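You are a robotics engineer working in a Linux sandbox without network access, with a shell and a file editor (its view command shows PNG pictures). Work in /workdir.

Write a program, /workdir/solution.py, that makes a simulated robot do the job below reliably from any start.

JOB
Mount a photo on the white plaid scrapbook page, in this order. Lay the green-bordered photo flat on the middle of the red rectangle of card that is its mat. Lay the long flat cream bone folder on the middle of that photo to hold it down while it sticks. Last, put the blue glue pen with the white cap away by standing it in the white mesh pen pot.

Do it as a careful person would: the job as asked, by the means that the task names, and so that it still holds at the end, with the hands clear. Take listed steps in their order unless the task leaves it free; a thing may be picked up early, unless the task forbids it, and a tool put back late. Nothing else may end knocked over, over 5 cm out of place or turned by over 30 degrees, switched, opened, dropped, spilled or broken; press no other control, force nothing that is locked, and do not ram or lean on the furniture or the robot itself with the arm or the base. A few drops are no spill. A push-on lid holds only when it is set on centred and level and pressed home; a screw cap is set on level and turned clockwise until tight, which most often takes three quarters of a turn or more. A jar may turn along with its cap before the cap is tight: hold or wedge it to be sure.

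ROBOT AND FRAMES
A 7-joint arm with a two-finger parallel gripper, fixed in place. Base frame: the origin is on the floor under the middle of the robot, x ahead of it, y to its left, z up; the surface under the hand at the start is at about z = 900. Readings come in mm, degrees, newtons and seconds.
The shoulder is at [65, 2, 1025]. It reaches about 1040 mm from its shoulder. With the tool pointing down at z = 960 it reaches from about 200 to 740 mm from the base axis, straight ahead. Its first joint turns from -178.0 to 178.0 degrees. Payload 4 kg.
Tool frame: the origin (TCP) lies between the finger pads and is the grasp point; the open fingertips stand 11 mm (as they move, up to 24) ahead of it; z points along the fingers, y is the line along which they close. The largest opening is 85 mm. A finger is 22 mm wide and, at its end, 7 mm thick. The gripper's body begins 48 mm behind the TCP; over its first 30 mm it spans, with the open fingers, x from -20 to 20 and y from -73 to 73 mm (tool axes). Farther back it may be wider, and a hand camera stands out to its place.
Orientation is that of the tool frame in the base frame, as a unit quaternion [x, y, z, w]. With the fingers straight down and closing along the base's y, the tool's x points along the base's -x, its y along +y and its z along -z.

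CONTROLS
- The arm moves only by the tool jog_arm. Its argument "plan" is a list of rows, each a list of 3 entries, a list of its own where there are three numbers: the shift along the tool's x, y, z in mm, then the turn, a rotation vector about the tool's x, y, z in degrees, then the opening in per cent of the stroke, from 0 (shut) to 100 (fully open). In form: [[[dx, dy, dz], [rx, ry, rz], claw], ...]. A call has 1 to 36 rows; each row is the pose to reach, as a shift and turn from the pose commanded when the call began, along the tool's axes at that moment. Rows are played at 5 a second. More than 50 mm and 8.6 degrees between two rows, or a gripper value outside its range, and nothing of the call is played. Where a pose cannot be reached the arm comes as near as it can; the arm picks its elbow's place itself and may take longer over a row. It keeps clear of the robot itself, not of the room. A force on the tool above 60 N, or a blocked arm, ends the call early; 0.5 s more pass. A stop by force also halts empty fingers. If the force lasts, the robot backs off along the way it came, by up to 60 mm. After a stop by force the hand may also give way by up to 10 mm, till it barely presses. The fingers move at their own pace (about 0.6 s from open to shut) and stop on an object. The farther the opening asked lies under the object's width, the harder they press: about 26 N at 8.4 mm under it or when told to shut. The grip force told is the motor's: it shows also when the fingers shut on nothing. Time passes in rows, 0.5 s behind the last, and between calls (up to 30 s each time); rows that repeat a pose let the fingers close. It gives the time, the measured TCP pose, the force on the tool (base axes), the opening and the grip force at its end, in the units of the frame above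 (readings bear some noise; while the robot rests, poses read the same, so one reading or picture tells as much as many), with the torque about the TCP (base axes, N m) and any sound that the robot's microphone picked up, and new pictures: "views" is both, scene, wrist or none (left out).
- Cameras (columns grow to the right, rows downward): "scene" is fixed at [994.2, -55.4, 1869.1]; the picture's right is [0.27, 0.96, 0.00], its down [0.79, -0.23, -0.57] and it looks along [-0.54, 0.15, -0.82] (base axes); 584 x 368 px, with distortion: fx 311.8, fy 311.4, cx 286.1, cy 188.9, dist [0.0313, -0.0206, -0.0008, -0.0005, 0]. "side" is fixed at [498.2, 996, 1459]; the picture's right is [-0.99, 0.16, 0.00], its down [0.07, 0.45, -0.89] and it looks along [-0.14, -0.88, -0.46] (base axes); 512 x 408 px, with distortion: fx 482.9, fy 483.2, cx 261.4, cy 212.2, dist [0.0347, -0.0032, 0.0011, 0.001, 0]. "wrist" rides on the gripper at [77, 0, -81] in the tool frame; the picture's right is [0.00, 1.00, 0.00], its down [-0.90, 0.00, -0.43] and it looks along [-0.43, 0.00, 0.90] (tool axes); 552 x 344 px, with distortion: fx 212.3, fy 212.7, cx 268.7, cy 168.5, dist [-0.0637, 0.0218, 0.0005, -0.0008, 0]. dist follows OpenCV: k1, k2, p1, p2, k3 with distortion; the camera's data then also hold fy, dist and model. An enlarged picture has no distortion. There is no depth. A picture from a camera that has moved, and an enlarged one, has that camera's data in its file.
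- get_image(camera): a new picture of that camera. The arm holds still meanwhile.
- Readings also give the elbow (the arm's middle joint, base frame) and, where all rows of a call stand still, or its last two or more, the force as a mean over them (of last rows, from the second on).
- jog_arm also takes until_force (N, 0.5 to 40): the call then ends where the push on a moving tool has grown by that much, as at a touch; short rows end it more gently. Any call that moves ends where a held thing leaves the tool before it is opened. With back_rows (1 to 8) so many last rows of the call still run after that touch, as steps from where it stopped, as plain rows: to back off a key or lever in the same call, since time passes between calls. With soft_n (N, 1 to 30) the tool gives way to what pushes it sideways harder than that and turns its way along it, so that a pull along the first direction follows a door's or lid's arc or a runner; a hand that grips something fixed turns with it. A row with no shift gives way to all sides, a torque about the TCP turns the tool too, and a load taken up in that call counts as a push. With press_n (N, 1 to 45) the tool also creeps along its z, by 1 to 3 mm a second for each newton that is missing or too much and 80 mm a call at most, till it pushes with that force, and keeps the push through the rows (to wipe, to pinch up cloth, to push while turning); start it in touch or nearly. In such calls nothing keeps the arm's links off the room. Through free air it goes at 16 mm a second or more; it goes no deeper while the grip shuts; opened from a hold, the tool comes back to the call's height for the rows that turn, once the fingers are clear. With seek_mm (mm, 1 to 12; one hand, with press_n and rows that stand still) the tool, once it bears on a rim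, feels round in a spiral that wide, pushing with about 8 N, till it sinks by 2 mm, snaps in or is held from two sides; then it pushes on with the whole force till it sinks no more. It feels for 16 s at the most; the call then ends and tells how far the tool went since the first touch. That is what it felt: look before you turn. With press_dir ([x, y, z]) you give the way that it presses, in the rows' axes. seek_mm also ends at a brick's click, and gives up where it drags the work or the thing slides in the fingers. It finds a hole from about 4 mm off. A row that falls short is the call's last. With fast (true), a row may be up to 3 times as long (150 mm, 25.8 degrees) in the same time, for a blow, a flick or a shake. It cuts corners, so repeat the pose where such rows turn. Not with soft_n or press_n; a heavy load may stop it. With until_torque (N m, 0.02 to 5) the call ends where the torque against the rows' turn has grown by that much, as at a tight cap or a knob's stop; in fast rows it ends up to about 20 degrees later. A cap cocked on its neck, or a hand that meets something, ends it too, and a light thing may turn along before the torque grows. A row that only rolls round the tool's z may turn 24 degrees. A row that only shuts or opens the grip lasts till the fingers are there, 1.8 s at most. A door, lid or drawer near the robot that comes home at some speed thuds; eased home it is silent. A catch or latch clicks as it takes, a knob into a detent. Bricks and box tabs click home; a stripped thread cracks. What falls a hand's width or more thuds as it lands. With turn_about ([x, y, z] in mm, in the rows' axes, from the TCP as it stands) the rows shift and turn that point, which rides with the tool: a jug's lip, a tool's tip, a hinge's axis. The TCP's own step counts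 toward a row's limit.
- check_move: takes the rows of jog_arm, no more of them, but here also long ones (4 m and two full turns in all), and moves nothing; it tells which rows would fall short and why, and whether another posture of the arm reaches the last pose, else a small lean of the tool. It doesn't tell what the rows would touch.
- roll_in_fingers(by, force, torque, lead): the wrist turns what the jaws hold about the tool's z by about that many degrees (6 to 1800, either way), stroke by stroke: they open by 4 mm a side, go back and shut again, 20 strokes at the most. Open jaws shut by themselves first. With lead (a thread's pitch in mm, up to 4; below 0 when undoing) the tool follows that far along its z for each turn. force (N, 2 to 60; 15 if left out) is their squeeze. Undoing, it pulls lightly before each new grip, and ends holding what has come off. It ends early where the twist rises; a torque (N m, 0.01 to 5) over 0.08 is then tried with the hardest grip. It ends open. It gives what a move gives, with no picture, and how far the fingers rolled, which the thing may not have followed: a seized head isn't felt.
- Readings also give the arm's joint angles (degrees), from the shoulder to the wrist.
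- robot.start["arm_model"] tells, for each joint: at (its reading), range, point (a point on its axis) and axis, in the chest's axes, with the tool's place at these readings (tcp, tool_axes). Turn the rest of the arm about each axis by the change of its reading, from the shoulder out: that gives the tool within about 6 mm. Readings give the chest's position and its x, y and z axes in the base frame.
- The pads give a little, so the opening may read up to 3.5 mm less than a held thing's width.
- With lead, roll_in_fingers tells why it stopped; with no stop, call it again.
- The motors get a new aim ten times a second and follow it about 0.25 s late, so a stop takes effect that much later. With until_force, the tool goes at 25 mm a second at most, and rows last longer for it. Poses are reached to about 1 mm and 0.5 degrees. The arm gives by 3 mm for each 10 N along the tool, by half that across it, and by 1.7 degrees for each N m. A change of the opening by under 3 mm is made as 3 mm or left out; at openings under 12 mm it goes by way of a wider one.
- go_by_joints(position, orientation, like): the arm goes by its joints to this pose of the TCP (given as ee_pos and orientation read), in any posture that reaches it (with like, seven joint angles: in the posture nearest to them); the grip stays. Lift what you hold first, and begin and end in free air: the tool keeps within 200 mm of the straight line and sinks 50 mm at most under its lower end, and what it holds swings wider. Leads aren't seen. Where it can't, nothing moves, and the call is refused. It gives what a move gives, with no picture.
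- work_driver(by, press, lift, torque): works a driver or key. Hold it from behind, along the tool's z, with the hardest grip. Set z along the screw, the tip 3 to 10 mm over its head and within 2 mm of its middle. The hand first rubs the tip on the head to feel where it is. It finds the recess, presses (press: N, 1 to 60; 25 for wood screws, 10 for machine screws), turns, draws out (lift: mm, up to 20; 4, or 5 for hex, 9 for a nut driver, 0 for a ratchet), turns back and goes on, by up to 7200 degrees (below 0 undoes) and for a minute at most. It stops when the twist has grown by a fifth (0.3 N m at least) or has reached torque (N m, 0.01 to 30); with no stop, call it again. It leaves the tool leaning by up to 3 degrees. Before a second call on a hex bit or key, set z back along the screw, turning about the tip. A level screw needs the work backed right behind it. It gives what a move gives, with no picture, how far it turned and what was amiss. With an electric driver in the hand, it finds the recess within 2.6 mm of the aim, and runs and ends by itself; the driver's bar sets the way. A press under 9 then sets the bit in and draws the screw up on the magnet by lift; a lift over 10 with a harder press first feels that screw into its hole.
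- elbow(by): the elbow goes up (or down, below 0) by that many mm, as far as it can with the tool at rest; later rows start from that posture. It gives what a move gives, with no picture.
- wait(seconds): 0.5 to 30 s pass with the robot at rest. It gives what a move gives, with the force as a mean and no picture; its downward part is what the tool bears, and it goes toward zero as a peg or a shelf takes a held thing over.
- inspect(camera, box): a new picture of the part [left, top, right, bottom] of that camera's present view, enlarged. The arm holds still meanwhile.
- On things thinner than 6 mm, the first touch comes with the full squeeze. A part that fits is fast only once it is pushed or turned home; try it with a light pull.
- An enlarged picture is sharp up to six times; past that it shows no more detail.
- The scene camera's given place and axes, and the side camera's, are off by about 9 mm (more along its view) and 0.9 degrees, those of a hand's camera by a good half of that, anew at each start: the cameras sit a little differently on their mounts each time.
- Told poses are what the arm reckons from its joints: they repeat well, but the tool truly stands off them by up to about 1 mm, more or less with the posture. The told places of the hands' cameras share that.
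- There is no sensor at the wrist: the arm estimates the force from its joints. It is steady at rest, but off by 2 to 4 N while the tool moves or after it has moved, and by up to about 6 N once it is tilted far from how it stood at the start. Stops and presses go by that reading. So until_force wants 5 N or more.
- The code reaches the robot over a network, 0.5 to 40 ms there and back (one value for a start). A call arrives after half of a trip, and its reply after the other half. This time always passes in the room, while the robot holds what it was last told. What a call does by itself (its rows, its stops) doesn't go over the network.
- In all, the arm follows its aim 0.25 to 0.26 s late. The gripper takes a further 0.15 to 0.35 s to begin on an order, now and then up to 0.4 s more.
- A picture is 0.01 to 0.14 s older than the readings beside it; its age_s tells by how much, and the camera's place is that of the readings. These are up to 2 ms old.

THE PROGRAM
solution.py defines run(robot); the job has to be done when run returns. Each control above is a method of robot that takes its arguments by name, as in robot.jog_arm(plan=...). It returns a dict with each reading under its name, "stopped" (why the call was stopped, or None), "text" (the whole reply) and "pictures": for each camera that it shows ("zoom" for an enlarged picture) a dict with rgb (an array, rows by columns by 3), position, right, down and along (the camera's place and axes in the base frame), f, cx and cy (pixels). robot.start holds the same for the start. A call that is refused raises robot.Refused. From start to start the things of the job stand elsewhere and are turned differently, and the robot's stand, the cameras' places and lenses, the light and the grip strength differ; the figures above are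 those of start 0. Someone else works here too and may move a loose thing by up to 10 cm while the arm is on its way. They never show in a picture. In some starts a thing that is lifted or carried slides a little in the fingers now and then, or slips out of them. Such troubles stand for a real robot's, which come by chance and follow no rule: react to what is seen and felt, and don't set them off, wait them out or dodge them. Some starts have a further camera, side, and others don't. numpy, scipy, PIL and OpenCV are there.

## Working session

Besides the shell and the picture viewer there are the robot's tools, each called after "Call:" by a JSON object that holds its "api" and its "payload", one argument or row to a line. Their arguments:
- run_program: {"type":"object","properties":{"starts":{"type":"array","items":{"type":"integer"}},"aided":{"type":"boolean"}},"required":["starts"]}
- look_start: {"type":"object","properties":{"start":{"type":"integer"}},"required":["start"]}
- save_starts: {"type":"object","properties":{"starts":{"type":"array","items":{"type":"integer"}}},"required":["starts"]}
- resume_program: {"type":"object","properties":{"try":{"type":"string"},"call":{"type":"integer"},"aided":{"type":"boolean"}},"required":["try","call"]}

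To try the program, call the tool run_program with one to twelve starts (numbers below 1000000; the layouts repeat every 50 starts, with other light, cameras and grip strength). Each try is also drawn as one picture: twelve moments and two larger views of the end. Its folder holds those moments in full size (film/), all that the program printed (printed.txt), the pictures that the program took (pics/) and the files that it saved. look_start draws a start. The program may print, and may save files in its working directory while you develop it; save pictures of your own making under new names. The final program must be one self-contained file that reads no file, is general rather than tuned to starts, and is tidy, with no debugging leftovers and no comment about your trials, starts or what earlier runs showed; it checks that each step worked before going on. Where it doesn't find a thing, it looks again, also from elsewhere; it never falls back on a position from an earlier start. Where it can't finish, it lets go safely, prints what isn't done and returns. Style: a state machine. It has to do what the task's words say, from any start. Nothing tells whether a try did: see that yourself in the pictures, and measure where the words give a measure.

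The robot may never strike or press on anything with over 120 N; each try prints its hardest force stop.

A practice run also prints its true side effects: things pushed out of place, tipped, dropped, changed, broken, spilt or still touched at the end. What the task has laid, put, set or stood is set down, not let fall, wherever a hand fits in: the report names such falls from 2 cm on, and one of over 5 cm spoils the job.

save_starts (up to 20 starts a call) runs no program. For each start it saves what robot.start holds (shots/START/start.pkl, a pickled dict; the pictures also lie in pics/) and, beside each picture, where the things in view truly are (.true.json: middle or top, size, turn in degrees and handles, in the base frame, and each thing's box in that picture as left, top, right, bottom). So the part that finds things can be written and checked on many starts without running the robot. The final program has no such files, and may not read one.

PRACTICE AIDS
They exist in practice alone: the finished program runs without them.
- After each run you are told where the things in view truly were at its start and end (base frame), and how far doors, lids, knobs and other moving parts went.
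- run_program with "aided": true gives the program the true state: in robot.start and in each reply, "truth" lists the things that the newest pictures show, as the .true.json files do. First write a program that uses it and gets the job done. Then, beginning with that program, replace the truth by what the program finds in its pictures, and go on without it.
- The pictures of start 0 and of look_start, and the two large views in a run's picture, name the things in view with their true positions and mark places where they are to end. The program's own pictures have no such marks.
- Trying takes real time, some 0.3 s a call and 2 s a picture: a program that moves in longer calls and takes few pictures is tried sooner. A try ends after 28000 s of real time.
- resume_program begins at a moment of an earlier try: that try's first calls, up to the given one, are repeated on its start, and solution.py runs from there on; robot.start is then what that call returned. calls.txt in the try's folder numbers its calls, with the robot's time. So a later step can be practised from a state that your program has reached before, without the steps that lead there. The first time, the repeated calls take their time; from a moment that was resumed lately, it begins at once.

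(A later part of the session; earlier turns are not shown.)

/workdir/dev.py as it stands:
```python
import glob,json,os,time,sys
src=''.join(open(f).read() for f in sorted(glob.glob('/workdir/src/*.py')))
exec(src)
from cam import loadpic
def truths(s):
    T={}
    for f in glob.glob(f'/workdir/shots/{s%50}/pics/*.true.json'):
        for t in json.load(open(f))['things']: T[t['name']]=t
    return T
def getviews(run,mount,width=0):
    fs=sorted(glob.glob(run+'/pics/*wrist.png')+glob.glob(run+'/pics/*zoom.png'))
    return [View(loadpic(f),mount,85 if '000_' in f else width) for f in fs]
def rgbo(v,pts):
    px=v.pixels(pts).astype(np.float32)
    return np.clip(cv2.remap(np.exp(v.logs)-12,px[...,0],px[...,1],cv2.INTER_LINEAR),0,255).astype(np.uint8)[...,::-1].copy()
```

```bash
cd /workdir && cat src/g_plans.py hook.py build.sh
```

```text
# ------------------------------------------------------------------ plans

SLIDE_WIDTH = 34.0      # the opening with which two fingertips drag the photo
OVERHANG = 29.0         # of the middle of the photo's short side, beyond the counter's edge
BITE = 18.0             # how far the fingers reach onto the photo
PINCH_WIDTH = 34.0
LAY_PITCH = 33.0
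# The fingertips' height over the mat and their lead on the flat photo's place, as its far end settles.
LAY_PATH = [(110, 22), (84, 26), (70, 19), (50, 9), (30, 3), (16, 0.5)]
RELEASE_CREEP = 5.0     # how much farther the photo's end lies after the release than it seems before
FOLDER_OPENING, PEN_OPENING = 42.0, 36.0
CAP_HOLD, CAP_LEAN = PEN_TOP - 14, 45.0
PEN_TILT, POT_FLOOR = 7.0, 5.0

Transfer = namedtuple("Transfer", "grasp goal lift long_way")


def first_fit(options, leeway):
    """The first option with a leeway from zero on, or else the one that comes nearest."""
    best, best_leeway = None, -np.inf
    for option in options:
        value = leeway(option)
        if value >= 0:
            return option
        if value > best_leeway:
            best, best_leeway = option, value
    return best


def pressing(photo):
    """The pose in which two fingertips rest on the photo's far half."""
    place = points_of(photo, [25, 0, tip_ahead(SLIDE_WIDTH)])
    return Pose(place, flat_jaws(heading_of(photo.axes[:, 0]), 90))


def holding(photo, pitch, height, lead):
    """The pose with the fingertips `height` above and `lead` ahead of their bite on the lying photo."""
    axes = flat_jaws(heading_of(photo.axes[:, 0]), pitch)
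    return Pose(points_of(photo, [BITE - PHOTO_LENGTH / 2 + lead, 0, height]) - tip_ahead(0) * axes[:, 2], axes)


def pinch_path(photo):
    """From above the photo round the counter's edge, until the jaws lie above and below its overhang."""
    return [holding(photo, *stage) for stage in ((60, 170, 0), (20, 110, -20), (0, 0, -50), (0, 0, 0))]


def plan_slide(scene, space):
    """Poses of the photo from where it lies to a free stretch of the counter's edge."""
    rim = outline("green", 0, oblong(0), 12).points

    def crowding(photos):
        cost = 0.0
        for photo in photos:
            press = pressing(photo)
            cost += max(0.0, 20 - space.gap(points_of(photo, rim)).min()) ** 2
            cost += max(0.0, -scene.leeway([press], SLIDE_WIDTH)) ** 2
        return cost

    def goal_cost(goal):
        leeway = scene.leeway(pinch_path(goal), PINCH_WIDTH)
        return (crowding([goal]) + max(0.0, 12 - leeway) ** 2 + abs(heading_of(goal.axes[:, 0]) - 30)
                + np.linalg.norm(goal.place - photo.place) / 20)

    def route_cost(route):
        turn = sum(np.linalg.norm(turn_between(a.axes, b.axes)) for a, b in zip(route, route[1:]))
        length = sum(np.linalg.norm(b.place - a.place) for a, b in zip(route, route[1:]))
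        return crowding([pose for a, b in zip(route, route[1:]) for pose in between(a, b, 6)]) + (turn + length) / 10

    photo = scene[PHOTO]
    goal = min((lying([scene.edge - OVERHANG, y, photo.place[2]] + PHOTO_LENGTH / 2 * toward(heading), heading)
                for heading, y in product((20, 30, 40), range(-260, -20, 10))), key=goal_cost)
    start = min(photo, reversed_ends(photo), key=lambda pose: np.linalg.norm(turn_between(pose.axes, goal.axes)))
    halfway = between(start, goal, 2)[0]
    vias = [Pose(halfway.place + [dx, dy, 0], pose.axes)
            for dx, dy, pose in product(range(-40, 121, 40), range(-120, 121, 40), (start, halfway, goal))]
    return min(([start, via, goal] for via in vias if via.place[0] >= goal.place[0]), key=route_cost)


def rod_grasp(rod, surface, along, way, lean, width):
    """The pose whose lowest fingertip edges meet the surface on both sides of a long thing, `along` from its middle."""
    axes = leaning(heading_of(rod.axes[:, 0]) + way, lean)
    lowest = axes @ [-np.copysign(11, lean), 0, tip_ahead(width)]
    return Pose(at_height(points_of(rod, [along, 0]), surface) - lowest, axes)


def rod_load(rod, grasp, length, radius):
    """A held long thing as balls in tool axes."""
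    centres = points_of(rod, [(x, 0) for x in np.linspace(-length / 2, length / 2, 9)])
    return np.column_stack([(centres - grasp.place) @ grasp.axes, np.full(9, radius)])


def hovers(scene, grasp):
    """The poses from which the hand comes to a grasp, or leaves it: high above, and close by."""
    close = raised(withdrawn(grasp, 60), 15)
    return [Pose(at_height(close.place, scene.high), grasp.axes), close]


def carry_path(scene, start, release, lift, long_way):
    """From a grasp to just above the release."""
    height = release.place[2] + lift
    ends = [Pose(at_height(pose.place, height), pose.axes) for pose in (start, release)]
    return scene.arm.linkage.sweep(*ends, long_way) + [raised(release, 12)]


def plan_transfer(scene, rod, surface, length, opening, alongs, goals):
    """How to take a long thing to one of the goals: held near its middle, leaning little and carried low."""
    def leeway(transfer):
        grasp, goal, lift, long_way = transfer
        release = carried(grasp, rod, goal)
        arrive, leave = hovers(scene, grasp) + [grasp], [release] + hovers(scene, release)[::-1]
        ends = min(scene.leeway(arrive, opening), scene.leeway(leave, opening))
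        if ends < -10:
            return ends - 100
        path = carry_path(scene, grasp, release, lift, long_way)
        return min(ends, scene.leeway([grasp] + path, opening, rod_load(rod, grasp, length, 8)))

    holds = sorted(product(alongs, (0, 180), (10, -10, 15, -15, 20, -20, 25, -25, 30, -30, 35, -35)),
                   key=lambda hold: abs(hold[0]) / 1.5 + abs(hold[2] - 1))
    grasps = [rod_grasp(rod, surface, *hold, opening) for hold in holds]
    return first_fit((Transfer(grasp, goal, lift, long_way) for lift, grasp, goal, long_way
                      in product((40, 130), grasps, goals, (False, True))), leeway)


def cap_grasp(scene, pen):
    """A slanting hold on the cap, from which the pen can be turned upright."""
    return rod_grasp(pen, pen.place[2] - PEN_WIDTH / 2, CAP_HOLD, 180, CAP_LEAN, PEN_OPENING)


def cap_leeway(scene, pen):
    grasp = cap_grasp(scene, pen)
    return scene.leeway(hovers(scene, grasp) + [grasp], PEN_OPENING)


def pen_rests(scene, space):
    """A few poses on the bare counter in which the pen can be taken by its cap."""
    body = [(x, y) for x in range(-110, 111, 20) for y in (-15, 15)]

    def room(pen):
        points = points_of(pen, body)
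        return min(space.gap(points).min(), points[:, 0].min() - scene.edge - 20, 60)

    pens = [lying([scene.edge + x, y, scene.z + PEN_WIDTH / 2], heading)
            for x, y, heading in product(range(100, 281, 20), range(-200, 400, 25), (-90, -60, 90, 60))]
    rests = []
    for pen in sorted(pens, key=lambda pen: np.linalg.norm(pen.place - scene[PEN].place) / 40 - room(pen)):
        if cap_leeway(scene, pen) > 6 and not any(alike(pen, other, 500, 20) for other in rests):
            rests.append(pen)
            if len(rests) == 2:
                break
    return rests


def standing_pen(scene, side):
    """The pen on the pot's floor, tilted a little toward `side`, so that it comes to rest against the rim."""
    along = UP * np.cos(np.radians(PEN_TILT)) + toward(side) * np.sin(np.radians(PEN_TILT))
    across = toward(side - 90)
    foot = at_height(scene[POT].place, scene.z + POT_FLOOR) + 10 * toward(side)
    return Pose(foot - PEN_FOOT * along, np.column_stack([along, across, np.cross(along, across)]))


def pot_lookout(scene, side):
    """Where the camera sees the pot past the held pen."""
    place = at_height(scene[POT].place, scene.z + 250) + 40 * toward(side) + 60 * toward(side + 90)
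    return Pose(place, leaning(side, -15))


# ================= development only
import json as _json
_log=open('log.txt','w')
def _p(*a):
    print(*a,file=_log,flush=True)
_NAMES={'end of the photo':'green matted photo','photo':'green matted photo','red mat':'red matted photo','bone folder':'bone folder','glue pen':'glue pen','pen pot':'pen pot'}
_T={}; _H={}
def _tpose(n):
    t=_T.get(_NAMES[n])
    if not t: return None
    c=np.array(t['centre'],float)
    if n=='glue pen': yaw=t['yaw']+90; c=c+5.5*toward(yaw)
    elif 'yaw' in t: yaw=t['yaw']
    else: yaw=heading_of(np.array(t['own_corners'][1])-t['own_corners'][0])+(90 if n=='photo' and 0 else 0)
    return c,yaw,t
class _Spy:
    def __init__(s,r): s.r=r; s.start=r.start; s.Refused=r.Refused; s.n=0
    def __getattr__(s,name):
        f=getattr(s.r,name)
        def g(**kw):
            s.n+=1
            try: rep=f(**kw)
            except s.r.Refused as e:
                _p('  #%d %s REFUSED %s'%(s.n,name,e)); raise
            for t in rep.get('truth') or []:
                o=_T.get(t['name'])
                if o and t['name'] in _NAMES.values() and np.linalg.norm(np.array(o['centre'])-t['centre'])>(0.5 if t['name'].startswith('red') else 3): _p('     truth moved',t['name'],o['centre'],'->',t['centre'],t.get('yaw'),t.get('tilt'))
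                _T[t['name']]=t
            if 'ee_pos' in rep and name not in('get_image','inspect'):
                if 0.5<rep['gripper_width']<27 and rep['grasp_force']>5:
                    R=Rotation.from_quat(rep['orientation']).as_matrix()
                    for t in rep.get('truth') or []:
                        if t['name'] in('glue pen','pen cap','bone folder') and rep['gripper_width']>6:
                            loc=R.T@(np.array(t['centre'])-rep['ee_pos'])
                            if np.linalg.norm(loc)<90 and abs(loc[1])<10:
                                o=_H.setdefault(t['name'],loc)
                                if np.linalg.norm(o-loc)>2.0: _p('     INHAND',t['name'],o.round(1),'->',loc.round(1)); _H[t['name']]=loc
                else: _H.clear()
                _p('  #%d %s%s t%.0f'%(s.n,name[:5],len(kw.get('plan',[])) or '',rep['time_s']),rep['ee_pos'],'F',rep['contact_force'],'w',rep['gripper_width'],'q',[int(x) for x in rep['joint angles']],rep['stopped'] or '',rep.get('sound') or '')
            else: _p('  #%d %s'%(s.n,name))
            return rep
        return g
_find=find
def find(shape,views,patch,expected=None):
    f=_find(shape,views,patch,expected); t=_tpose(shape.name); e=''
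    if f.support<0.3 and shape is POT: return f
    if t: e='err %.1f %.1f %.1f'%(*(f.place-t[0])[:2],wrap(f.heading-t[1],shape.period or 1e-3))
    _p('     find',shape.name,len(views),np.round(f.place,1).tolist(),'%.1f s%.2f'%(f.heading,f.support),e)
    return f
_confirm=Scene.confirm
def _c(self,shape):
    global fit
    real=fit
    def spy(*a,**k):
        f=real(*a,**k); t=_tpose(shape.name)
        if a[0].fills: return f
        _p('     confirm',shape.name,np.round(f.place,1).tolist(),'%.1f s%.2f'%(f.heading,f.support),'err %.1f %.1f %.1f'%(*(f.place-t[0])[:2],wrap(f.heading-t[1],shape.period or 1e-3)) if t else '')
        return f
    fit=spy
    try: _confirm(self,shape)
    finally: fit=real
Scene.confirm=_c
def _wrapstate(n):
    f=getattr(Job,n)
    def g(self):
        _p(n.upper())
        try: r=f(self)
        except Exception as e:
            _p('  EXC',repr(e)); raise
        if n=='survey': _p('     mount',self.scene.mount.round(2).tolist(),'z %.1f edge %.0f'%(self.scene.z,self.scene.edge))
        return r
    setattr(Job,n,g)
for _s in State:
    if hasattr(Job,_s.name.lower()): _wrapstate(_s.name.lower())
def run(robot):
    Job(_Spy(robot)).run()
#!/bin/bash
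cd /workdir
if [ "$1" = dev ]; then cat src/*.py hook.py > solution.py; else cat src/*.py > solution.py; fi
python -c "import ast;ast.parse(open('solution.py').read())"; wc -l solution.py
```

```bash
cd /workdir && sed -n '/^CARRY_PHOTO/,/^PICK_FOLDER/p' runs/015_start31/log.txt | cut -c1-200 | head -40; echo ------; sed -n '/^LAY_FOLDER/,/^FIND_PEN/p' runs/015_start34/log.txt | cut -c1-220 | head -40; echo; sed -n '/^TAKE_CAP/,$p' runs/015_start34/log.txt | cut -c1-220 | head -70
```

```text
CARRY_PHOTO
     truth moved green matted photo [195.0, -74.0, 900.0] -> [202.0, -70.0, 986.0] None None
  #29 jog_a9 t68 [142.3, -104.6, 1018.9] F [-1.2, 1.8, -3.1] w 1.5 q [4, -72, 80, 132, 2, 72, -1]  
     truth moved green matted photo [202.0, -70.0, 986.0] -> [696.0, -2.0, 983.0] None None
  #30 jog_a24 t73 [640.1, -29.0, 1026.9] F [-1.0, -0.6, -0.9] w 1.5 q [107, -40, 108, 115, -15, 4, -26]  
  #31 get_image
     find red mat 1 [683.7, -6.7, 903.4] 26.2 s0.91 err -1.3 -1.7 -0.1
LAY_PHOTO
     truth moved green matted photo [696.0, -2.0, 983.0] -> [683.0, -7.0, 909.0] None None
  #32 jog_a15 t77 [619.0, -38.1, 932.2] F [-1.1, 2.5, -0.2] w 1.5 q [109, -53, 112, 123, -9, -9, -20]  
  #33 get_image
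  #34 inspect
     find end of the photo 1 [676.8, -11.4, 904.2] 26.0 s0.94 err -6.2 -4.4 -12.4
     truth moved green matted photo [683.0, -7.0, 909.0] -> [695.0, -1.0, 983.0] None None
  #35 jog_a12 t80 [638.5, -27.9, 1027.1] F [-3.2, 1.3, -0.5] w 1.5 q [107, -39, 108, 115, -16, 4, -26]  
     truth moved green matted photo [695.0, -1.0, 983.0] -> [688.0, -2.0, 909.0] None None
  #36 jog_a15 t84 [624.1, -33.5, 931.8] F [-0.3, 0.7, 0.0] w 1.5 q [110, -53, 112, 122, -9, -9, -20]  
  #37 get_image
  #38 inspect
     find end of the photo 1 [682.9, -5.4, 904.2] 26.1 s0.78 err -5.1 -3.4 -12.7
     truth moved green matted photo [688.0, -2.0, 909.0] -> [690.0, -1.0, 912.0] None None
  #39 jog_a2 t85 [624.2, -33.5, 931.9] F [-0.1, 1.2, -0.1] w 11.6 q [110, -53, 112, 122, -9, -9, -20]  
     truth moved green matted photo [690.0, -1.0, 912.0] -> [690.0, -1.0, 904.0] None None
  #40 jog_a5 t86 [589.5, -50.1, 932.8] F [-0.7, 2.1, -0.5] w 11.6 q [103, -53, 110, 127, -8, -8, -19]  
CHECK_PHOTO
  #41 jog_a8 t88 [589.4, -50.8, 1089.5] F [-1.0, -0.3, -1.1] w 11.6 q [90, -32, 95, 115, -17, 17, -28]  
  #42 jog_a2 t90 [589.3, -50.6, 1089.5] F [-0.2, 0.7, -1.1] w 84.8 q [90, -32, 95, 115, -17, 17, -28]  
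  #43 go_by t95 [634.5, -5.2, 1089.7] F [0.2, 1.3, -0.3] w 84.8 q [0, 18, 0, 81, 0, 55, 0]  
  #44 get_image
     find photo 1 [689.4, -1.8, 903.7] 26.4 s0.85 err -0.6 -0.8 -0.2
PICK_FOLDER
------
LAY_FOLDER
     truth moved bone folder [289.0, 21.0, 903.0] -> [729.0, 45.0, 946.0] 27.0 1
     INHAND bone folder [-11.1  -0.2  21.3] -> [-14.7  -0.3  21.2]
  #64 jog_a26 t148 [736.9, 48.5, 970.3] F [-4.2, -0.4, -0.5] w 21.3 q [-11, 48, -31, 54, 19, 67, 13]  
     truth moved bone folder [729.0, 45.0, 946.0] -> [727.0, 43.0, 907.0] 27.0 0
  #65 jog_a2 t149 [736.8, 47.2, 942.6] F [-2.2, 0.0, -0.9] w 10.9 q [-12, 49, -31, 58, 20, 63, 12]  
  EXC Setback("the bone folder isn't in the fingers")
  #66 jog_a2 t150 [736.8, 47.2, 942.5] F [-2.8, 0.1, -1.3] w 30.4 q [-12, 49, -31, 58, 20, 63, 12]  
  #67 jog_a8 t152 [737.0, 47.1, 1089.8] F [-2.6, -0.3, -2.0] w 30.4 q [-6, 47, -30, 32, 18, 89, 16]  
CHECK_FOLDER
  #68 jog_a2 t154 [736.9, 46.8, 1090.0] F [-3.8, -0.4, -2.3] w 84.8 q [-6, 47, -30, 31, 17, 89, 16]  
  #69 go_by t156 [686.9, 43.0, 1090.5] F [-4.6, 1.2, -0.9] w 84.8 q [3, 26, -1, 69, 0, 59, 0]  
  #70 get_image
     find bone folder 1 [727.2, 44.1, 900.0] 26.8 s0.90 err 0.2 1.1 -0.2
     find photo 1 [733.4, 44.1, 903.7] 25.9 s0.85 err -0.6 1.1 0.0
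FIND_PEN

TAKE_CAP
  #97 go_by t211 [410.9, 4.0, 1090.0] F [-1.5, -0.5, -1.0] w 85.3 q [31, 17, -1, 94, 36, 95, -128]  
  #98 jog_a2 t213 [410.5, 4.4, 1090.1] F [-3.5, -1.1, -0.8] w 36.4 q [31, 17, -1, 94, 37, 95, -128]  
  #99 jog_a4 t214 [409.9, 4.1, 980.6] F [-0.5, -1.4, -0.6] w 36.4 q [32, 25, 0, 106, 37, 79, -140]  
  #100 get_image
     confirm glue pen [411.1, -101.6, 906.7] 89.8 s0.97 err 0.1 -3.1 -0.2
  #101 jog_a5 t215 [410.7, -38.4, 932.8] F [-3.0, -0.3, 0.8] w 36.4 q [28, 27, 1, 113, 41, 69, -142]  
  #102 jog_a14 t218 [411.1, -37.7, 923.9] F [-2.2, -0.3, 1.2] w 36.4 q [28, 28, 2, 113, 41, 67, -143] stopped in row 9: the force on the tool changed by as much as was asked; the commanded pose now lies on the row's line
  #103 jog_a1 t219 [411.2, -38.1, 925.6] F [-1.9, -1.3, -0.7] w 36.4 q [28, 28, 2, 113, 41, 68, -142]  
  #104 get_image
     confirm glue pen [410.5, -101.9, 906.7] 90.2 s0.97 err -0.5 -3.4 0.2
  #105 jog_a2 t220 [411.2, -38.0, 925.6] F [-1.9, -1.2, -0.8] w 14.0 q [28, 28, 2, 113, 41, 68, -142]  
STAND_PEN
     truth moved glue pen [411.0, -104.0, 907.0] -> [412.0, -100.0, 907.0] 0.0 90
  #106 jog_a8 t221 [410.6, -37.9, 988.7] F [-1.3, -1.2, -2.2] w 0.0 q [28, 21, 1, 109, 39, 76, -135] stopped in row 4: the held thing left the tool; the commanded pose is now the measured one 
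  EXC Setback('stopped in row 4: the held thing left the tool; the commanded pose is now the measured one')
  #107 jog_a2 t222 [410.6, -37.9, 988.6] F [-1.6, -2.0, -3.0] w 29.9 q [28, 21, 2, 109, 39, 76, -135]  
  #108 jog_a8 t224 [410.0, -37.7, 1090.1] F [-3.0, -2.0, -1.0] w 29.9 q [28, 14, 2, 98, 38, 90, -124]  
CHECK_PEN
  #109 jog_a4 t226 [410.4, -37.8, 1160.5] F [-1.1, -0.4, 1.0] w 29.9 q [28, 11, 2, 88, 39, 100, -116]  
  #110 jog_a2 t227 [410.4, -37.9, 1160.2] F [-1.2, -0.4, 1.5] w 85.3 q [28, 11, 2, 88, 39, 100, -116]  
  #111 go_by t234 [125.6, 255.1, 1160.5] F [-3.5, 0.0, -0.7] w 85.3 q [73, -25, 0, 108, 0, 71, 1]  
  #112 get_image
     find pen pot 1 [275.7, 304.4, 900.0] 0.0 s0.67 err -0.3 0.4 0.0
  #113 go_by t235 [166.6, 352.2, 1159.1] F [-4.9, 0.2, -1.6] w 85.3 q [71, -10, 0, 100, 0, 65, 1]  
  #114 get_image
     find pen pot 1 [275.3, 303.8, 900.0] 0.0 s0.70 err -0.7 -0.2 0.0
  #115 go_by t237 [154.4, 164.7, 1159.9] F [-4.0, 0.2, -0.6] w 85.3 q [61, -36, 0, 112, 0, 78, -1]  
  #116 get_image
     find pen pot 1 [275.4, 304.9, 900.0] 0.0 s0.90 err -0.6 0.9 0.0
  #117 go_by t240 [315.3, 380.1, 1159.7] F [-3.8, -0.1, -0.4] w 85.3 q [56, 1, 0, 89, 0, 64, 0]  
  #118 get_image
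     find pen pot 1 [273.8, 303.7, 900.0] 0.0 s0.90 err -2.2 -0.3 0.0
  #119 go_by t242 [299.4, 158.7, 1160.5] F [-3.8, -1.1, -0.1] w 85.3 q [32, -22, 0, 107, 0, 69, 1]  
  #120 get_image
     find pen pot 1 [274.5, 305.6, 900.0] 0.0 s0.92 err -1.5 1.6 0.0
FIND_PEN
  #121 go_by t244 [361.3, -32.7, 1160.3] F [-3.3, 0.4, -0.5] w 85.3 q [-5, -19, 0, 106, 0, 68, 0]  
  #122 get_image
     find glue pen 1 [411.8, -94.7, 906.7] 90.0 s1.00 err -0.2 -0.2 -0.0
TAKE_CAP
  #123 go_by t252 [412.0, 8.6, 1089.7] F [-2.7, -0.2, -0.2] w 85.3 q [32, 17, 0, 94, 36, 95, -128]  
  #124 jog_a2 t253 [412.0, 8.6, 1089.8] F [-2.8, -0.2, -0.3] w 35.6 q [32, 17, 0, 94, 36, 95, -128]  
  #125 jog_a4 t254 [412.2, 7.6, 981.2] F [-2.2, 0.3, 0.0] w 35.6 q [33, 25, 1, 105, 36, 80, -139]  
  #126 get_image
     confirm glue pen [411.8, -97.1, 906.7] 89.9 s1.00 err -0.2 -2.6 -0.1
  #127 jog_a5 t256 [411.9, -34.6, 932.3] F [-1.4, -0.9, 0.9] w 35.6 q [30, 28, 3, 113, 41, 68, -142]  
  #128 jog_a14 t258 [412.5, -33.9, 924.3] F [0.1, 0.8, 0.1] w 35.9 q [30, 29, 3, 113, 41, 67, -143] stopped in row 10: the force on the tool changed by as much as was asked; the commanded pose now lies on the row's line,
  #129 jog_a1 t259 [412.5, -34.1, 925.8] F [0.8, 0.3, -0.9] w 35.6 q [30, 28, 3, 113, 41, 67, -143]  
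  #130 get_image
     confirm glue pen [411.8, -96.7, 906.7] 90.1 s0.97 err -0.2 -2.2 0.1
  #131 jog_a2 t260 [412.5, -34.1, 925.8] F [1.0, 0.3, -0.9] w 13.5 q [30, 28, 3, 113, 41, 67, -143]  
STAND_PEN
     truth moved glue pen [412.0, -100.0, 907.0] -> [412.0, -100.0, 1041.0] 0.0 90
  #132 jog_a8 t263 [412.4, -34.1, 1060.5] F [-2.5, 0.4, -1.2] w 13.5 q [30, 16, 3, 102, 38, 86, -127]  
     truth moved glue pen [412.0, -100.0, 1041.0] -> [334.0, 250.0, 1083.0] 13.0 30
  #133 jog_a23 t268 [334.5, 266.3, 1149.1] F [-2.7, -2.3, -2.3] w 13.5 q [30, 2, -3, 86, -12, 82, -122]  
  #134 get_image
     find pen pot 1 [274.6, 306.0, 900.0] 0.0 s0.88 err -1.4 2.0 0.0
     truth moved glue pen [334.0, 250.0, 1083.0] -> [276.0, 289.0, 1086.0] 15.0 7
  #135 jog_a6 t270 [276.2, 261.7, 1148.9] F [-2.3, -0.6, -1.0] w 13.5 q [21, -12, 13, 120, -52, 70, -81]  
     truth moved glue pen [276.0, 289.0, 1086.0] -> [276.0, 288.0, 965.0] 15.0 7
  #136 jog_a34 t277 [275.9, 261.5, 1027.8] F [-3.9, 0.5, 1.3] w 13.5 q [20, -1, 16, 137, -64, 59, -52] stopped in row 33: the force on the tool changed by as much as was asked; the commanded pose now lies on the row's li
     truth moved glue pen [276.0, 288.0, 965.0] -> [279.0, 283.0, 964.0] 15.0 12
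  #137 jog_a2 t278 [275.1, 262.3, 1027.8] F [-3.5, 0.7, 0.6] w 29.6 q [20, -1, 15, 137, -64, 59, -52]  
  #138 jog_a5 t280 [275.0, 226.4, 1055.4] F [-3.2, 1.2, -2.4] w 29.6 q [16, -5, 19, 134, -55, 67, -56]  
CHECK_PEN
  #139 jog_a8 t282 [275.3, 226.1, 1160.3] F [-3.8, 0.2, -2.4] w 29.6 q [16, -13, 16, 118, -49, 78, -78]  
  #140 jog_a2 t283 [275.3, 226.1, 1160.1] F [-3.8, 0.1, -2.5] w 84.8 q [16, -13, 16, 118, -49, 78, -78]  
  #141 go_by t288 [251.6, 395.9, 1159.9] F [-2.9, -0.4, -1.0] w 84.8 q [53, 0, -9, 91, 0, 64, 0]  
```

```bash
cd /workdir && sed -n '/^LAY_FOLDER/,/^FIND_PEN/p' runs/015_start33/log.txt | cut -c1-220 | head -70; ls runs/015_start33 runs/015_start33/film; cat ed.py mont.py ds.py
```

```text
LAY_FOLDER
     truth moved bone folder [281.0, 193.0, 903.0] -> [505.0, 175.0, 906.0] 88.0 0
  #52 jog_a26 t113 [538.2, 169.5, 969.1] F [0.5, -0.1, 0.7] w 0.0 q [24, 27, 16, 86, -18, 63, 72] stopped in row 17: the held thing left the tool; the commanded pose is now the measured one 
  EXC Setback('stopped in row 17: the held thing left the tool; the commanded pose is now the measured one')
  #53 jog_a2 t114 [538.2, 169.5, 968.9] F [0.7, -0.2, 0.6] w 29.9 q [24, 27, 16, 86, -18, 63, 72]  
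  #54 jog_a8 t116 [537.6, 169.2, 1090.7] F [0.7, -0.5, 0.1] w 29.9 q [24, 23, 16, 70, -15, 83, 66]  
CHECK_FOLDER
  #55 jog_a2 t118 [538.0, 169.6, 1090.7] F [0.6, -1.0, 0.7] w 85.3 q [24, 23, 16, 70, -15, 83, 66]  
  #56 go_by t122 [490.8, 152.7, 1090.3] F [1.4, -0.7, 1.6] w 85.3 q [23, 2, 4, 101, 0, 51, 0]  
  #57 get_image
     find bone folder 1 [504.7, 177.2, 900.0] 88.4 s0.98 err -0.3 2.2 0.4
     find photo 1 [685.4, 45.4, 903.7] 26.3 s0.93 err 0.4 0.4 -0.1
PICK_FOLDER
  #58 go_by t123 [457.5, 158.7, 1090.1] F [0.6, -0.8, 0.1] w 85.3 q [24, -1, 2, 105, 0, 51, 0]  
  #59 get_image
     find bone folder 1 [505.0, 177.1, 900.0] 88.3 s0.98 err 0.0 2.1 0.3
     find pen pot 1 [308.6, 457.1, 900.0] -0.0 s0.52 err -2.4 4.1 -0.0
  #60 go_by t128 [505.2, 173.6, 1089.8] F [-0.1, -1.0, 1.0] w 85.3 q [13, 20, -2, 74, -8, 82, 73]  
  #61 jog_a2 t129 [505.1, 173.7, 1089.9] F [0.8, -1.4, 0.5] w 41.5 q [13, 20, -2, 74, -8, 82, 73]  
  #62 jog_a3 t130 [504.4, 173.8, 997.7] F [0.7, -0.9, 1.4] w 41.5 q [12, 23, -3, 87, -9, 66, 75]  
  #63 get_image
     confirm bone folder [505.7, 175.5, 900.0] 88.3 s0.98 err 0.7 0.5 0.3
  #64 jog_a5 t132 [505.0, 183.8, 932.3] F [1.7, -0.6, 0.6] w 42.0 q [14, 27, -2, 93, -10, 56, 77]  
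  #65 jog_a14 t134 [505.6, 184.0, 926.5] F [1.0, -0.4, 1.2] w 41.5 q [14, 27, -2, 94, -10, 55, 77] stopped in row 8: the force on the tool changed by as much as was asked; the commanded pose now lies on the row's line, a
  #66 jog_a1 t135 [505.8, 184.3, 928.7] F [1.3, 0.1, -0.2] w 41.5 q [14, 27, -2, 93, -10, 55, 77]  
  #67 get_image
     confirm bone folder [505.6, 175.7, 900.0] 88.4 s0.89 err 0.6 0.7 0.4
  #68 jog_a2 t136 [505.9, 184.3, 928.7] F [1.3, 0.2, -0.2] w 21.2 q [14, 27, -2, 93, -10, 55, 77]  
LAY_FOLDER
     truth moved bone folder [506.0, 175.0, 906.0] -> [682.0, 56.0, 907.0] 33.0 0
  #69 jog_a14 t140 [691.7, 48.0, 971.5] F [0.8, -0.3, 0.7] w 0.0 q [9, 41, 14, 61, -14, 69, 31] stopped in row 14: the held thing left the tool; the commanded pose is now the measured one 
  EXC Setback('stopped in row 14: the held thing left the tool; the commanded pose is now the measured one')
  #70 jog_a2 t141 [691.7, 48.1, 971.4] F [0.9, -0.4, 0.7] w 29.9 q [9, 41, 14, 61, -14, 69, 31]  
  #71 jog_a8 t143 [691.7, 48.1, 1090.0] F [-0.1, 0.9, -1.4] w 29.9 q [7, 40, 14, 40, -13, 90, 28]  
CHECK_FOLDER
  #72 jog_a2 t145 [691.7, 48.0, 1090.1] F [-0.2, 0.9, -1.1] w 85.3 q [7, 40, 14, 40, -13, 90, 28]  
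  #73 go_by t147 [641.9, 44.2, 1090.2] F [0.9, -0.5, 1.2] w 85.3 q [4, 19, 0, 79, 0, 55, 0]  
  #74 get_image
     find bone folder 1 [682.5, 56.8, 900.0] 34.0 s0.79 err 0.5 0.8 1.0
     find photo 1 [685.7, 46.6, 903.7] 30.2 s0.81 err -0.3 0.6 0.1
PICK_FOLDER
  #75 go_by t148 [632.5, 52.4, 1090.3] F [0.8, -1.6, 0.3] w 85.3 q [5, 18, 0, 81, 0, 55, 0]  
  #76 get_image
     find bone folder 1 [682.5, 56.6, 900.0] 33.8 s0.81 err 0.5 0.6 0.8
  #77 go_by t151 [679.5, 54.4, 1090.0] F [0.5, -0.8, 0.1] w 85.3 q [2, 38, 0, 43, -4, 89, 30]  
  #78 jog_a2 t152 [679.4, 54.4, 1090.1] F [0.5, -0.8, 0.1] w 42.0 q [2, 38, 0, 43, -4, 89, 30]  
  #79 jog_a3 t154 [679.6, 55.3, 997.8] F [-0.8, -0.8, -0.5] w 42.0 q [1, 39, -1, 60, -4, 72, 32]  
  #80 get_image
     confirm bone folder [680.4, 55.3, 900.0] 33.6 s0.88 err -1.6 -0.7 0.6
  #81 jog_a5 t155 [688.1, 60.9, 931.5] F [1.0, -0.7, 1.7] w 42.0 q [2, 42, -1, 65, -4, 63, 32]  
  #82 jog_a14 t157 [688.5, 60.5, 928.1] F [1.5, -0.6, 2.4] w 42.0 q [2, 43, -1, 65, -4, 63, 32] stopped in row 7: the force on the tool changed by as much as was asked; the commanded pose now lies on the row's line, as f
  #83 jog_a1 t158 [688.6, 60.6, 930.4] F [1.7, -0.8, 1.0] w 42.0 q [2, 42, -1, 65, -4, 63, 32]  
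  #84 get_image
     confirm bone folder [683.8, 57.4, 900.0] 34.1 s0.77 err 1.8 1.4 1.1
  #85 jog_a2 t159 [688.7, 60.7, 930.5] F [1.8, -0.9, 0.8] w 21.2 q [2, 42, -1, 65, -4, 63, 32]  
LAY_FOLDER
     truth moved bone folder [682.0, 56.0, 907.0] -> [685.0, 46.0, 950.0] 30.0 0
  #86 jog_a14 t163 [692.4, 50.1, 973.7] F [-0.1, -0.1, 1.0] w 21.2 q [1, 41, 0, 59, -4, 70, 29]  
     truth moved bone folder [685.0, 46.0, 950.0] -> [684.0, 45.0, 922.0] 30.0 0
  #87 jog_a2 t164 [691.0, 49.5, 945.8] F [1.6, 0.5, 1.5] w 21.2 q [1, 42, 0, 63, -4, 65, 29]  
     truth moved bone folder [684.0, 45.0, 922.0] -> [685.0, 47.0, 907.0] 30.0 0
  #88 jog_a16 t167 [691.4, 51.1, 930.3] F [0.5, -0.2, 2.9] w 21.2 q [1, 43, -1, 65, -4, 63, 29] stopped in row 15: the force on the tool changed by as much as was asked; the commanded pose now lies on the row's line, as 
  #89 jog_a2 t168 [690.7, 50.0, 930.1] F [0.3, 0.2, 1.8] w 42.0 q [1, 43, 0, 64, -4, 63, 29]  
  #90 jog_a3 t170 [681.6, 44.7, 1004.1] F [1.7, -0.3, -1.2] w 42.0 q [1, 39, 0, 58, -4, 74, 29]  
  #91 jog_a4 t171 [682.4, 45.0, 1089.5] F [1.2, -0.5, 0.6] w 42.0 q [1, 39, 0, 42, -4, 89, 28]  
CHECK_FOLDER
  #92 jog_a2 t173 [682.4, 45.0, 1089.9] F [0.3, -0.9, 1.4] w 85.3 q [1, 39, 0, 42, -4, 90, 28]  
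  #93 go_by t175 [635.8, 42.7, 1089.7] F [0.5, -1.3, 0.1] w 85.3 q [4, 19, 1, 80, 0, 55, 0]  
  #94 get_image
     find bone folder 1 [683.8, 47.0, 903.7] 30.3 s0.86 err -0.2 1.0 0.3
runs/015_start33:
calls.txt
film
film.png
log.txt
pics
printed.txt
solution.py

runs/015_start33/film:
00_0s.png
01_25s.png
02_45s.png
03_64s.png
04_82s.png
05_106s.png
06_122s.png
07_145s.png
08_173s.png
09_206s.png
10_234s.png
11_267s.png
def sub(f,*pairs):
    s=open(f).read()
    for a,b in pairs:
        assert s.count(a)==1,(f,a,s.count(a))
        s=s.replace(a,b)
    open(f,'w').write(s)
def cut(f,a,b,new):
    s=open(f).read(); i=s.index(a); j=s.index(b,i) if b else len(s); open(f,'w').write(s[:i]+new+s[j:])
import sys,cv2,numpy as np
def mont(files,out,cols=2,scale=1.0):
    ims=[cv2.imread(f) for f in files]
    ims=[cv2.resize(i,None,fx=scale,fy=scale,interpolation=cv2.INTER_CUBIC if scale>1 else cv2.INTER_AREA) for i in ims]
    h=max(i.shape[0] for i in ims); w=max(i.shape[1] for i in ims)
    rows=(len(ims)+cols-1)//cols
    M=np.zeros((rows*h,cols*w,3),np.uint8)
    for k,i in enumerate(ims):
        M[k//cols*h:k//cols*h+i.shape[0],k%cols*w:k%cols*w+i.shape[1]]=i
        cv2.putText(M,files[k][-32:],(k%cols*w+3,k//cols*h+12),0,0.4,(0,255,255),1)
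    cv2.imwrite(out,M)
if __name__=='__main__':
    mont(sys.argv[4:],sys.argv[1],int(sys.argv[2]),float(sys.argv[3]))
from dev import *
import re
SH={s.name:s for s in (PHOTO,MAT,FOLDER,PEN,POT)}
def load_run(d,mount):
    fs=sorted(glob.glob(d+'/pics/*wrist.png')+glob.glob(d+'/pics/*zoom.png'))[1:]
    V=[];obs=[];w=85;st=''
    for l in open(d+'/log.txt'):
        if l[0]!=' ': st=l.strip()
        m=re.search(r' w ([\d.]+) q',l)
        if m: w=float(m[1])
        if re.match(r'  #\d+ (get_image|inspect)',l):
            v=View(loadpic(fs[len(V)]),mount,w); v.state=st; v.width=w; v.file=fs[len(V)]; V.append(v)
        m=re.match(r'     find (.*) (\d+) (\[.*\]) (\S+) s(\S+) err (\S+) (\S+) (\S+)',l)
        if m and m[2]=='1':
            p=np.array(eval(m[3])); p[:2]-=[float(m[6]),float(m[7])]
            obs.append((len(V)-1,m[1],p,float(m[4])-float(m[8])))
    return V,obs
def runs(*tags):
    for tag in tags:
        for d in sorted(glob.glob(f'runs/{tag}_start*')):
            m=np.zeros(6); V,obs=load_run(d,m)
            if os.path.exists(d+'/mount.npy'): m[:]=np.load(d+'/mount.npy')
            else: m[:]=calibrate(V[:5],900); np.save(d+'/mount.npy',m)
            yield d,V,obs
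def overlay(v,shape,place,heading,half=None,out=220):
    im=np.clip(np.exp(v.logs)-12,0,255).astype(np.uint8)[...,::-1]
    pts=np.vstack([place+l.points@turned(heading*UP).T for l in shape.outlines]); px=v.pixels(pts)
    c=(px.min(0)+px.max(0))/2; h=(px.max(0)-px.min(0)).max()*0.65
    k=out/(2*h); M=np.array([[k,0,out/2-k*c[0]],[0,k,out/2-k*c[1]]])
    o=cv2.warpAffine(np.ascontiguousarray(im),M,(out,out),flags=cv2.INTER_CUBIC)
    for p in px*k+M[:,2]: cv2.circle(o,(int(round(p[0])),int(round(p[1]))),1,(255,0,255),-1)
    return o
def sheet(ims,cols=7,f='v/a.png'):
    ims=list(ims); ims+=[np.zeros_like(ims[0])]*(-len(ims)%cols)
    cv2.imwrite(f,np.vstack([np.hstack(ims[i:i+cols]) for i in range(0,len(ims),cols)]))
def label(o,t): cv2.putText(o,t,(2,12),0,0.42,(0,255,255),1); return o
def seen_share(v,shape,place,heading):
    pts=np.vstack([place+l.points@turned(heading*UP).T for l in shape.outlines]); return np.isfinite(v.sample('light',pts)).mean()
```

```bash
cd /workdir && cat > t12.py <<'E'
import glob,re,numpy as np
for d in sorted(glob.glob('runs/01[2-9]_start*')):
    L=open(d+'/log.txt').read().split('\n')
    st='';mats=[];ends=[];last=None;mt=None
    for l in L:
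        if l and l[0]!=' ': st=l
        m=re.match(r'     find red mat 1 (\[.*\]) (\S+) s(\S+) err (\S+) (\S+) (\S+)',l)
        if m:
            p=np.array(eval(m[1]))[:2]; e=np.array([float(m[4]),float(m[5])]); mt=p-e; mats.append((e,float(m[6]),float(m[3]))); h=float(m[2])-float(m[6])
        m=re.match(r'     find end of the photo 1 (\[.*\]) (\S+) s(\S+)',l)
        if m: ends.append((np.array(eval(m[1]))[:2],float(m[2]),float(m[3])))
        m=re.match(r'     find photo 1 (\[.*\]) (\S+) s(\S+) err (\S+) (\S+) (\S+)',l)
        if m and st=='CHECK_PHOTO' and last is None: last=(np.array(eval(m[1]))[:2]-[float(m[4]),float(m[5])],float(m[2])-float(m[6]))
    if last is None: continue
    h=(h+90)%180-90
    c,s=np.cos(np.radians(h)),np.sin(np.radians(h)); R=np.array([[c,s],[-s,c]])
    f=lambda v:'(%5.1f %5.1f)'%tuple(R@v)
    print(d[5:],'mat',' '.join(f(e) for e,_,_ in mats[-2:]),'end',' '.join(f(p-mt)+' %.1f s%.2f'%((hh-h+90)%180-90,s_) for p,hh,s_ in ends),'final',f(last[0]-mt),'%.1f'%((last[1]-h+90)%180-90))
E
python t12.py
```

```text
012_start11 mat (  0.0   0.0) ( -0.8  -0.2) end ( -6.3  -1.2) -0.5 s1.00 final ( -0.4  -0.9) -0.2
012_start13 mat (  0.6   0.5) ( -0.4  -0.0) end ( -4.6   0.9) 0.1 s1.00 final (  0.4   0.9) 0.3
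012_start14 mat ( -1.2  -0.9) ( -2.0  -1.6) end ( -7.8  -1.5) 0.6 s1.00 final (  0.0   0.0) 0.5
012_start16 mat ( -0.8  -0.0) ( -1.5   0.2) end ( -9.2  -0.3) -0.2 s0.92 final ( -0.9   0.4) -0.2
012_start17 mat ( -1.2  -0.3) ( -2.3  -0.9) end ( -9.3  -1.4) -0.2 s1.00 final ( -2.2  -0.0) -0.5
012_start6 mat ( -0.2  -0.8) ( -1.2  -0.6) end ( -8.2   0.7) 0.0 s0.97 final ( -0.5   1.3) 0.4
012_start8 mat (  0.2  -0.2) ( -0.5   0.4) end ( -6.5   0.4) -1.2 s0.97 final ( -1.8   0.9) -0.6
012_start9 mat ( -0.1   0.5) ( -1.1   0.1) end ( -7.1  -0.1) -0.5 s0.97 final ( -1.3  -0.5) -0.2
013_start18 mat (  0.8  -0.3) ( -0.6  -1.0) end ( -4.9  -0.8) -0.9 s0.97 final (  0.0   0.0) -0.2
013_start19 mat ( -0.4  -1.3) ( -1.5  -1.4) end ( -3.8  -1.7) 0.0 s1.00 final (  0.5  -1.3) -0.2
013_start20 mat (  1.5  -0.2) (  0.1  -0.7) end ( -0.6   1.5) -0.2 s1.00 final ( -0.5   1.3) -0.6
013_start21 mat ( -1.4  -0.3) ( -2.5  -0.4) end ( -6.1  -1.2) -0.2 s1.00 final ( -0.4  -0.9) -0.4
013_start22 mat ( -1.1   0.4) ( -1.9   0.0) end ( -6.6  -0.7) -0.2 s1.00 final ( -0.4  -0.9) -0.2
013_start23 mat (  0.4   0.0) ( -1.1  -0.6) end ( -5.0  -1.2) -0.5 s0.97 final (  0.9  -0.4) -0.4
013_start24 mat ( -1.4   0.3) ( -2.5   0.8) end ( -6.0   0.7) -0.1 s0.97 final ( -0.9   0.4) -0.2
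013_start25 mat ( -0.8   0.2) ( -1.1   1.0) end ( -6.6   1.4) -0.7 s1.00 final ( -1.8   0.9) -0.5
014_start20 mat (  1.5  -0.1) (  0.2  -1.3) end (  1.0   0.0) 0.2 s1.00 final (  0.0   0.0) -0.2
014_start26 mat ( -1.2  -0.1) ( -1.3  -0.3) end ( -6.9  -2.0) -0.7 s1.00 final ( -1.8  -1.3) -0.5
014_start27 mat ( -0.4  -1.3) ( -1.5  -1.3) end ( -6.3  -2.8) -1.1 s0.92 final (  1.3  -1.8) -0.4
014_start28 mat (  0.7  -0.8) (  0.3  -0.9) end ( -2.7  -1.4) 0.1 s0.97 final (  0.0   0.0) -0.6
014_start29 mat ( -1.8  -0.5) ( -2.6  -0.5) end ( -9.4  -1.1) -0.6 s1.00 final ( -1.3  -0.5) -0.6
014_start56 mat ( -1.7  -1.2) ( -2.5  -1.1) end ( -8.4  -2.4) 0.6 s1.00 final ( -1.3  -0.5) 0.0
014_start64 mat ( -0.1   0.5) ( -1.1  -0.0) end ( -6.2  -1.0) 1.4 s0.91 final ( -0.4  -0.9) 0.7
014_start75 mat ( -1.7   0.3) ( -3.1   0.3) end ( -7.4  -0.3) -0.4 s1.00 final (  0.0   0.0) -0.1
015_start30 mat (  1.1   1.3) ( -0.0   1.7) end ( -3.4   2.0) -0.5 s1.00 final ( -2.2  -0.0) -0.9
015_start31 mat ( -0.8  -0.4) ( -1.9  -0.9) end (-10.2  -2.1) -0.3 s0.94 ( -2.1   0.6) -0.2 s0.78 final (  6.3   1.4) 0.3
015_start32 mat ( -0.7  -0.9) ( -1.7  -0.6) end (-10.4  -1.6) 0.1 s0.58 final ( -0.9   0.4) -0.4
015_start33 mat (  0.3   1.1) ( -0.9   1.1) end ( -4.4   1.5) -0.6 s0.75 final (  0.0   0.0) -0.1
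015_start34 mat ( -0.9   1.1) ( -1.4   1.4) end ( -7.7   0.6) -0.7 s1.00 final ( -1.3  -0.5) 0.0
015_start35 mat (  0.5  -1.3) ( -0.7  -1.6) end ( -4.9  -1.4) 0.3 s0.89 final ( -1.8   0.9) -0.2
015_start36 mat ( -1.3  -0.4) ( -2.5  -1.0) end ( -7.1  -2.6) 1.0 s0.97 final (  0.9  -0.4) 0.3
015_start37 mat (  0.0  -0.6) ( -1.3  -0.1) end ( -6.0   0.2) -0.4 s1.00 final (  0.0   0.0) -0.2
015_start38 mat ( -2.3   0.6) ( -2.6   0.5) end ( -7.6  -0.1) -0.7 s0.94 final (  0.0   0.0) -0.5
015_start39 mat ( -0.5   1.2) ( -1.3   1.6) end ( -5.3   0.5) -0.2 s1.00 final ( -0.4  -0.9) 0.0
```

```bash
cd /workdir && for t in 010 011 012 013 014; do python s.py $t 2>/dev/null | grep -E "^0|left the tool|isn't in" | cut -c1-130 | awk '/^0/{h=$1;next}{print h,$0}'; done; cat s.py
```

```text
010_start15      pF EXC Setback("the bone folder isn't in the fingers")
011_start6      sl EXC Setback('stopped in row 3: the held thing left the tool; the commanded pose is now the measured one')
011_start6      lF EXC Setback('stopped in row 20: the held thing left the tool; the commanded pose is now the measured one')
012_start6      lF EXC Setback('stopped in row 15: the held thing left the tool; the commanded pose is now the measured one')
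012_start6      sN EXC Setback('stopped in row 4: the held thing left the tool; the commanded pose is now the measured one')
012_start14      sN EXC Setback('stopped in row 4: the held thing left the tool; the commanded pose is now the measured one')
013_start25      lF EXC Setback('stopped in row 24: the held thing left the tool; the commanded pose is now the measured one')
013_start25      lF EXC Setback('stopped in row 3: the held thing left the tool; the commanded pose is now the measured one')
014_start56      lF EXC Setback('stopped in row 15: the held thing left the tool; the commanded pose is now the measured one')
014_start75      sN EXC Setback('stopped in row 8: the held thing left the tool; the commanded pose is now the measured one')
import sys,glob,re
for d in sorted(glob.glob('runs/%s_start*'%sys.argv[1]),key=lambda d:int(d.split('start')[1])):
    L=open(d+'/log.txt').read().splitlines()
    st=[l for l in L if l and l[0]!=' ']
    ab={'SURVEY':'S','SLIDE_PHOTO':'sl','PINCH_PHOTO':'pi','CARRY_PHOTO':'ca','LAY_PHOTO':'la','CHECK_PHOTO':'cP','PICK_FOLDER':'pF','LAY_FOLDER':'lF','CHECK_FOLDER':'cF','FIND_PEN':'fN','PICK_PEN':'pN','REST_PEN':'rN','TAKE_CAP':'tc','STAND_PEN':'sN','CHECK_PEN':'cN'}
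    print(d[5:],' '.join(ab.get(x,x) for x in st))
    cur=''
    for l in L:
        if l and l[0]!=' ': cur=l
        show='EXC' in l or 'REFUSED' in l or 'NOTE' in l or 'INHAND' in l
        m=re.match(r'     (find|confirm) (.*?) (\d )?\[.* s(\S+) err (\S+) (\S+) (\S+)',l)
        if m:
            s=float(m[4]); e=(float(m[5])**2+float(m[6])**2)**.5
            sure={'photo':.56,'red mat':.75,'bone folder':.75,'glue pen':.7,'pen pot':.52,'end of the photo':.6}[m[2]]
            if m[1]=='confirm': show=s<0.7 
            elif m[2]=='pen pot': show=(s>=sure and e>5) or (s<sure+.08 and cur in('STAND_PEN','SURVEY'))
            elif m[2]=='end of the photo': show=s<sure+.1 or e>9
            else: show=s<sure+.08 or e>3.5
        if 'truth moved' in l and cur.startswith(('PICK','TAKE','SURVEY','FIND','CHECK','PINCH')) or 'truth moved pen pot' in l: show=True
        if 'truth moved glue' in l and cur=='STAND_PEN' and re.search(r'90\d\.0\] \S+ \S+$',l): show=True
        if show: print('    ',ab.get(cur,cur),l.strip()[:120])
```

```bash
cd /workdir && grep -l "truth moved pen pot" runs/*/log.txt; for f in $(grep -l "truth moved pen pot" runs/01*/log.txt); do echo $f; grep -B6 -A6 "truth moved pen pot" $f | cut -c1-150 | head -40; done; echo; grep -c "truth moved" runs/015*/log.txt | head -3; for t in 010 011 012 013 014; do python s.py $t 2>/dev/null | grep -E "^0|truth moved" | cut -c1-130 | awk '/^0/{h=$1;next}{print h,$0}' | awk '!s[$1 $2 $5]++'; done
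```

```text
runs/010_start12/log.txt
runs/010_start12/log.txt
PICK_FOLDER
  #40 go_by t104 [269.2, 261.8, 1088.5] F [1.5, 0.2, 0.5] w 85.2 q [32, -3, -7, 104, -13, 70, 55]  
  #41 get_image
     find bone folder 1 [267.7, 316.7, 898.5] 92.6 s0.98 err 0.7 0.7 0.6
     find pen pot 1 [357.0, 324.0, 898.5] -0.0 s0.44 err -1.0 -0.0 -0.0
  #42 jog_a2 t105 [269.6, 260.9, 1088.5] F [1.1, -0.5, -1.7] w 42.5 q [32, -3, -6, 104, -13, 71, 56]  
     truth moved pen pot [358.0, 324.0, 949.0] -> [439.0, 351.0, 949.0] -48.0 0
  #43 jog_a3 t106 [269.2, 261.0, 995.1] F [2.2, 0.3, -0.3] w 42.5 q [32, 0, -7, 118, -14, 52, 60]  
     truth moved pen pot [439.0, 351.0, 949.0] -> [444.0, 353.0, 949.0] -48.0 0
  #44 get_image
     find bone folder 1 [268.0, 316.0, 898.5] 92.5 s1.00 err 1.0 0.0 0.5
     find pen pot 1 [422.7, 347.7, 898.5] 0.0 s0.34 err -21.3 -5.3 0.0
  #45 jog_a5 t108 [270.6, 276.7, 931.8] F [0.7, -2.5, -0.1] w 42.5 q [39, 7, -2, 124, -17, 39, 62]  
  #46 jog_a11 t110 [270.6, 276.9, 924.4] F [0.5, 0.2, 2.1] w 42.5 q [39, 8, -3, 125, -17, 37, 63] stopped in row 7: the force on the tool changed by a
  #47 jog_a1 t111 [270.4, 276.5, 926.8] F [1.9, -0.2, -2.2] w 42.5 q [39, 8, -3, 124, -17, 38, 62]  

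runs/015_start30/log.txt:17
runs/015_start31/log.txt:19
runs/015_start32/log.txt:18
010_start12      pF truth moved pen pot [358.0, 324.0, 949.0] -> [439.0, 351.0, 949.0] -48.0 0
010_start15      pF truth moved bone folder [397.0, 71.0, 903.0] -> [369.0, 5.0, 903.0] -179.0 0
011_start3      cN truth moved glue pen [245.0, 368.0, 965.0] -> [256.0, 395.0, 963.0] 12.0 19
011_start4      cN truth moved glue pen [305.0, 164.0, 965.0] -> [320.0, 171.0, 964.0] -4.0 15
012_start9      pF truth moved bone folder [285.0, 199.0, 903.0] -> [257.0, 143.0, 903.0] 24.0 0
012_start11      cN truth moved glue pen [240.0, 374.0, 965.0] -> [251.0, 396.0, 964.0] 14.0 18
012_start14      sN truth moved glue pen [431.0, -104.0, 907.0] -> [460.0, -102.0, 907.0] 179.0 90
012_start16      cN truth moved glue pen [355.0, 210.0, 964.0] -> [364.0, 212.0, 964.0] -6.0 14
013_start20      pF truth moved bone folder [254.0, 183.0, 903.0] -> [300.0, 111.0, 903.0] -171.0 0
014_start27      pF truth moved bone folder [389.0, 91.0, 903.0] -> [335.0, 40.0, 903.0] 17.0 0
014_start27      cN truth moved glue pen [246.0, 352.0, 965.0] -> [253.0, 383.0, 963.0] -1.0 22
014_start28      pF truth moved bone folder [185.0, 208.0, 903.0] -> [224.0, 154.0, 903.0] -105.0 0
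014_start29      pF truth moved bone folder [227.0, 357.0, 903.0] -> [260.0, 299.0, 903.0] 123.0 0
014_start29      cN truth moved glue pen [356.0, 274.0, 965.0] -> [374.0, 291.0, 964.0] -7.0 18
014_start75      pF truth moved bone folder [284.0, 278.0, 903.0] -> [273.0, 193.0, 903.0] -16.0 0
014_start75      sN truth moved glue pen [380.0, -103.0, 907.0] -> [401.0, -72.0, 907.0] -178.0 90
```

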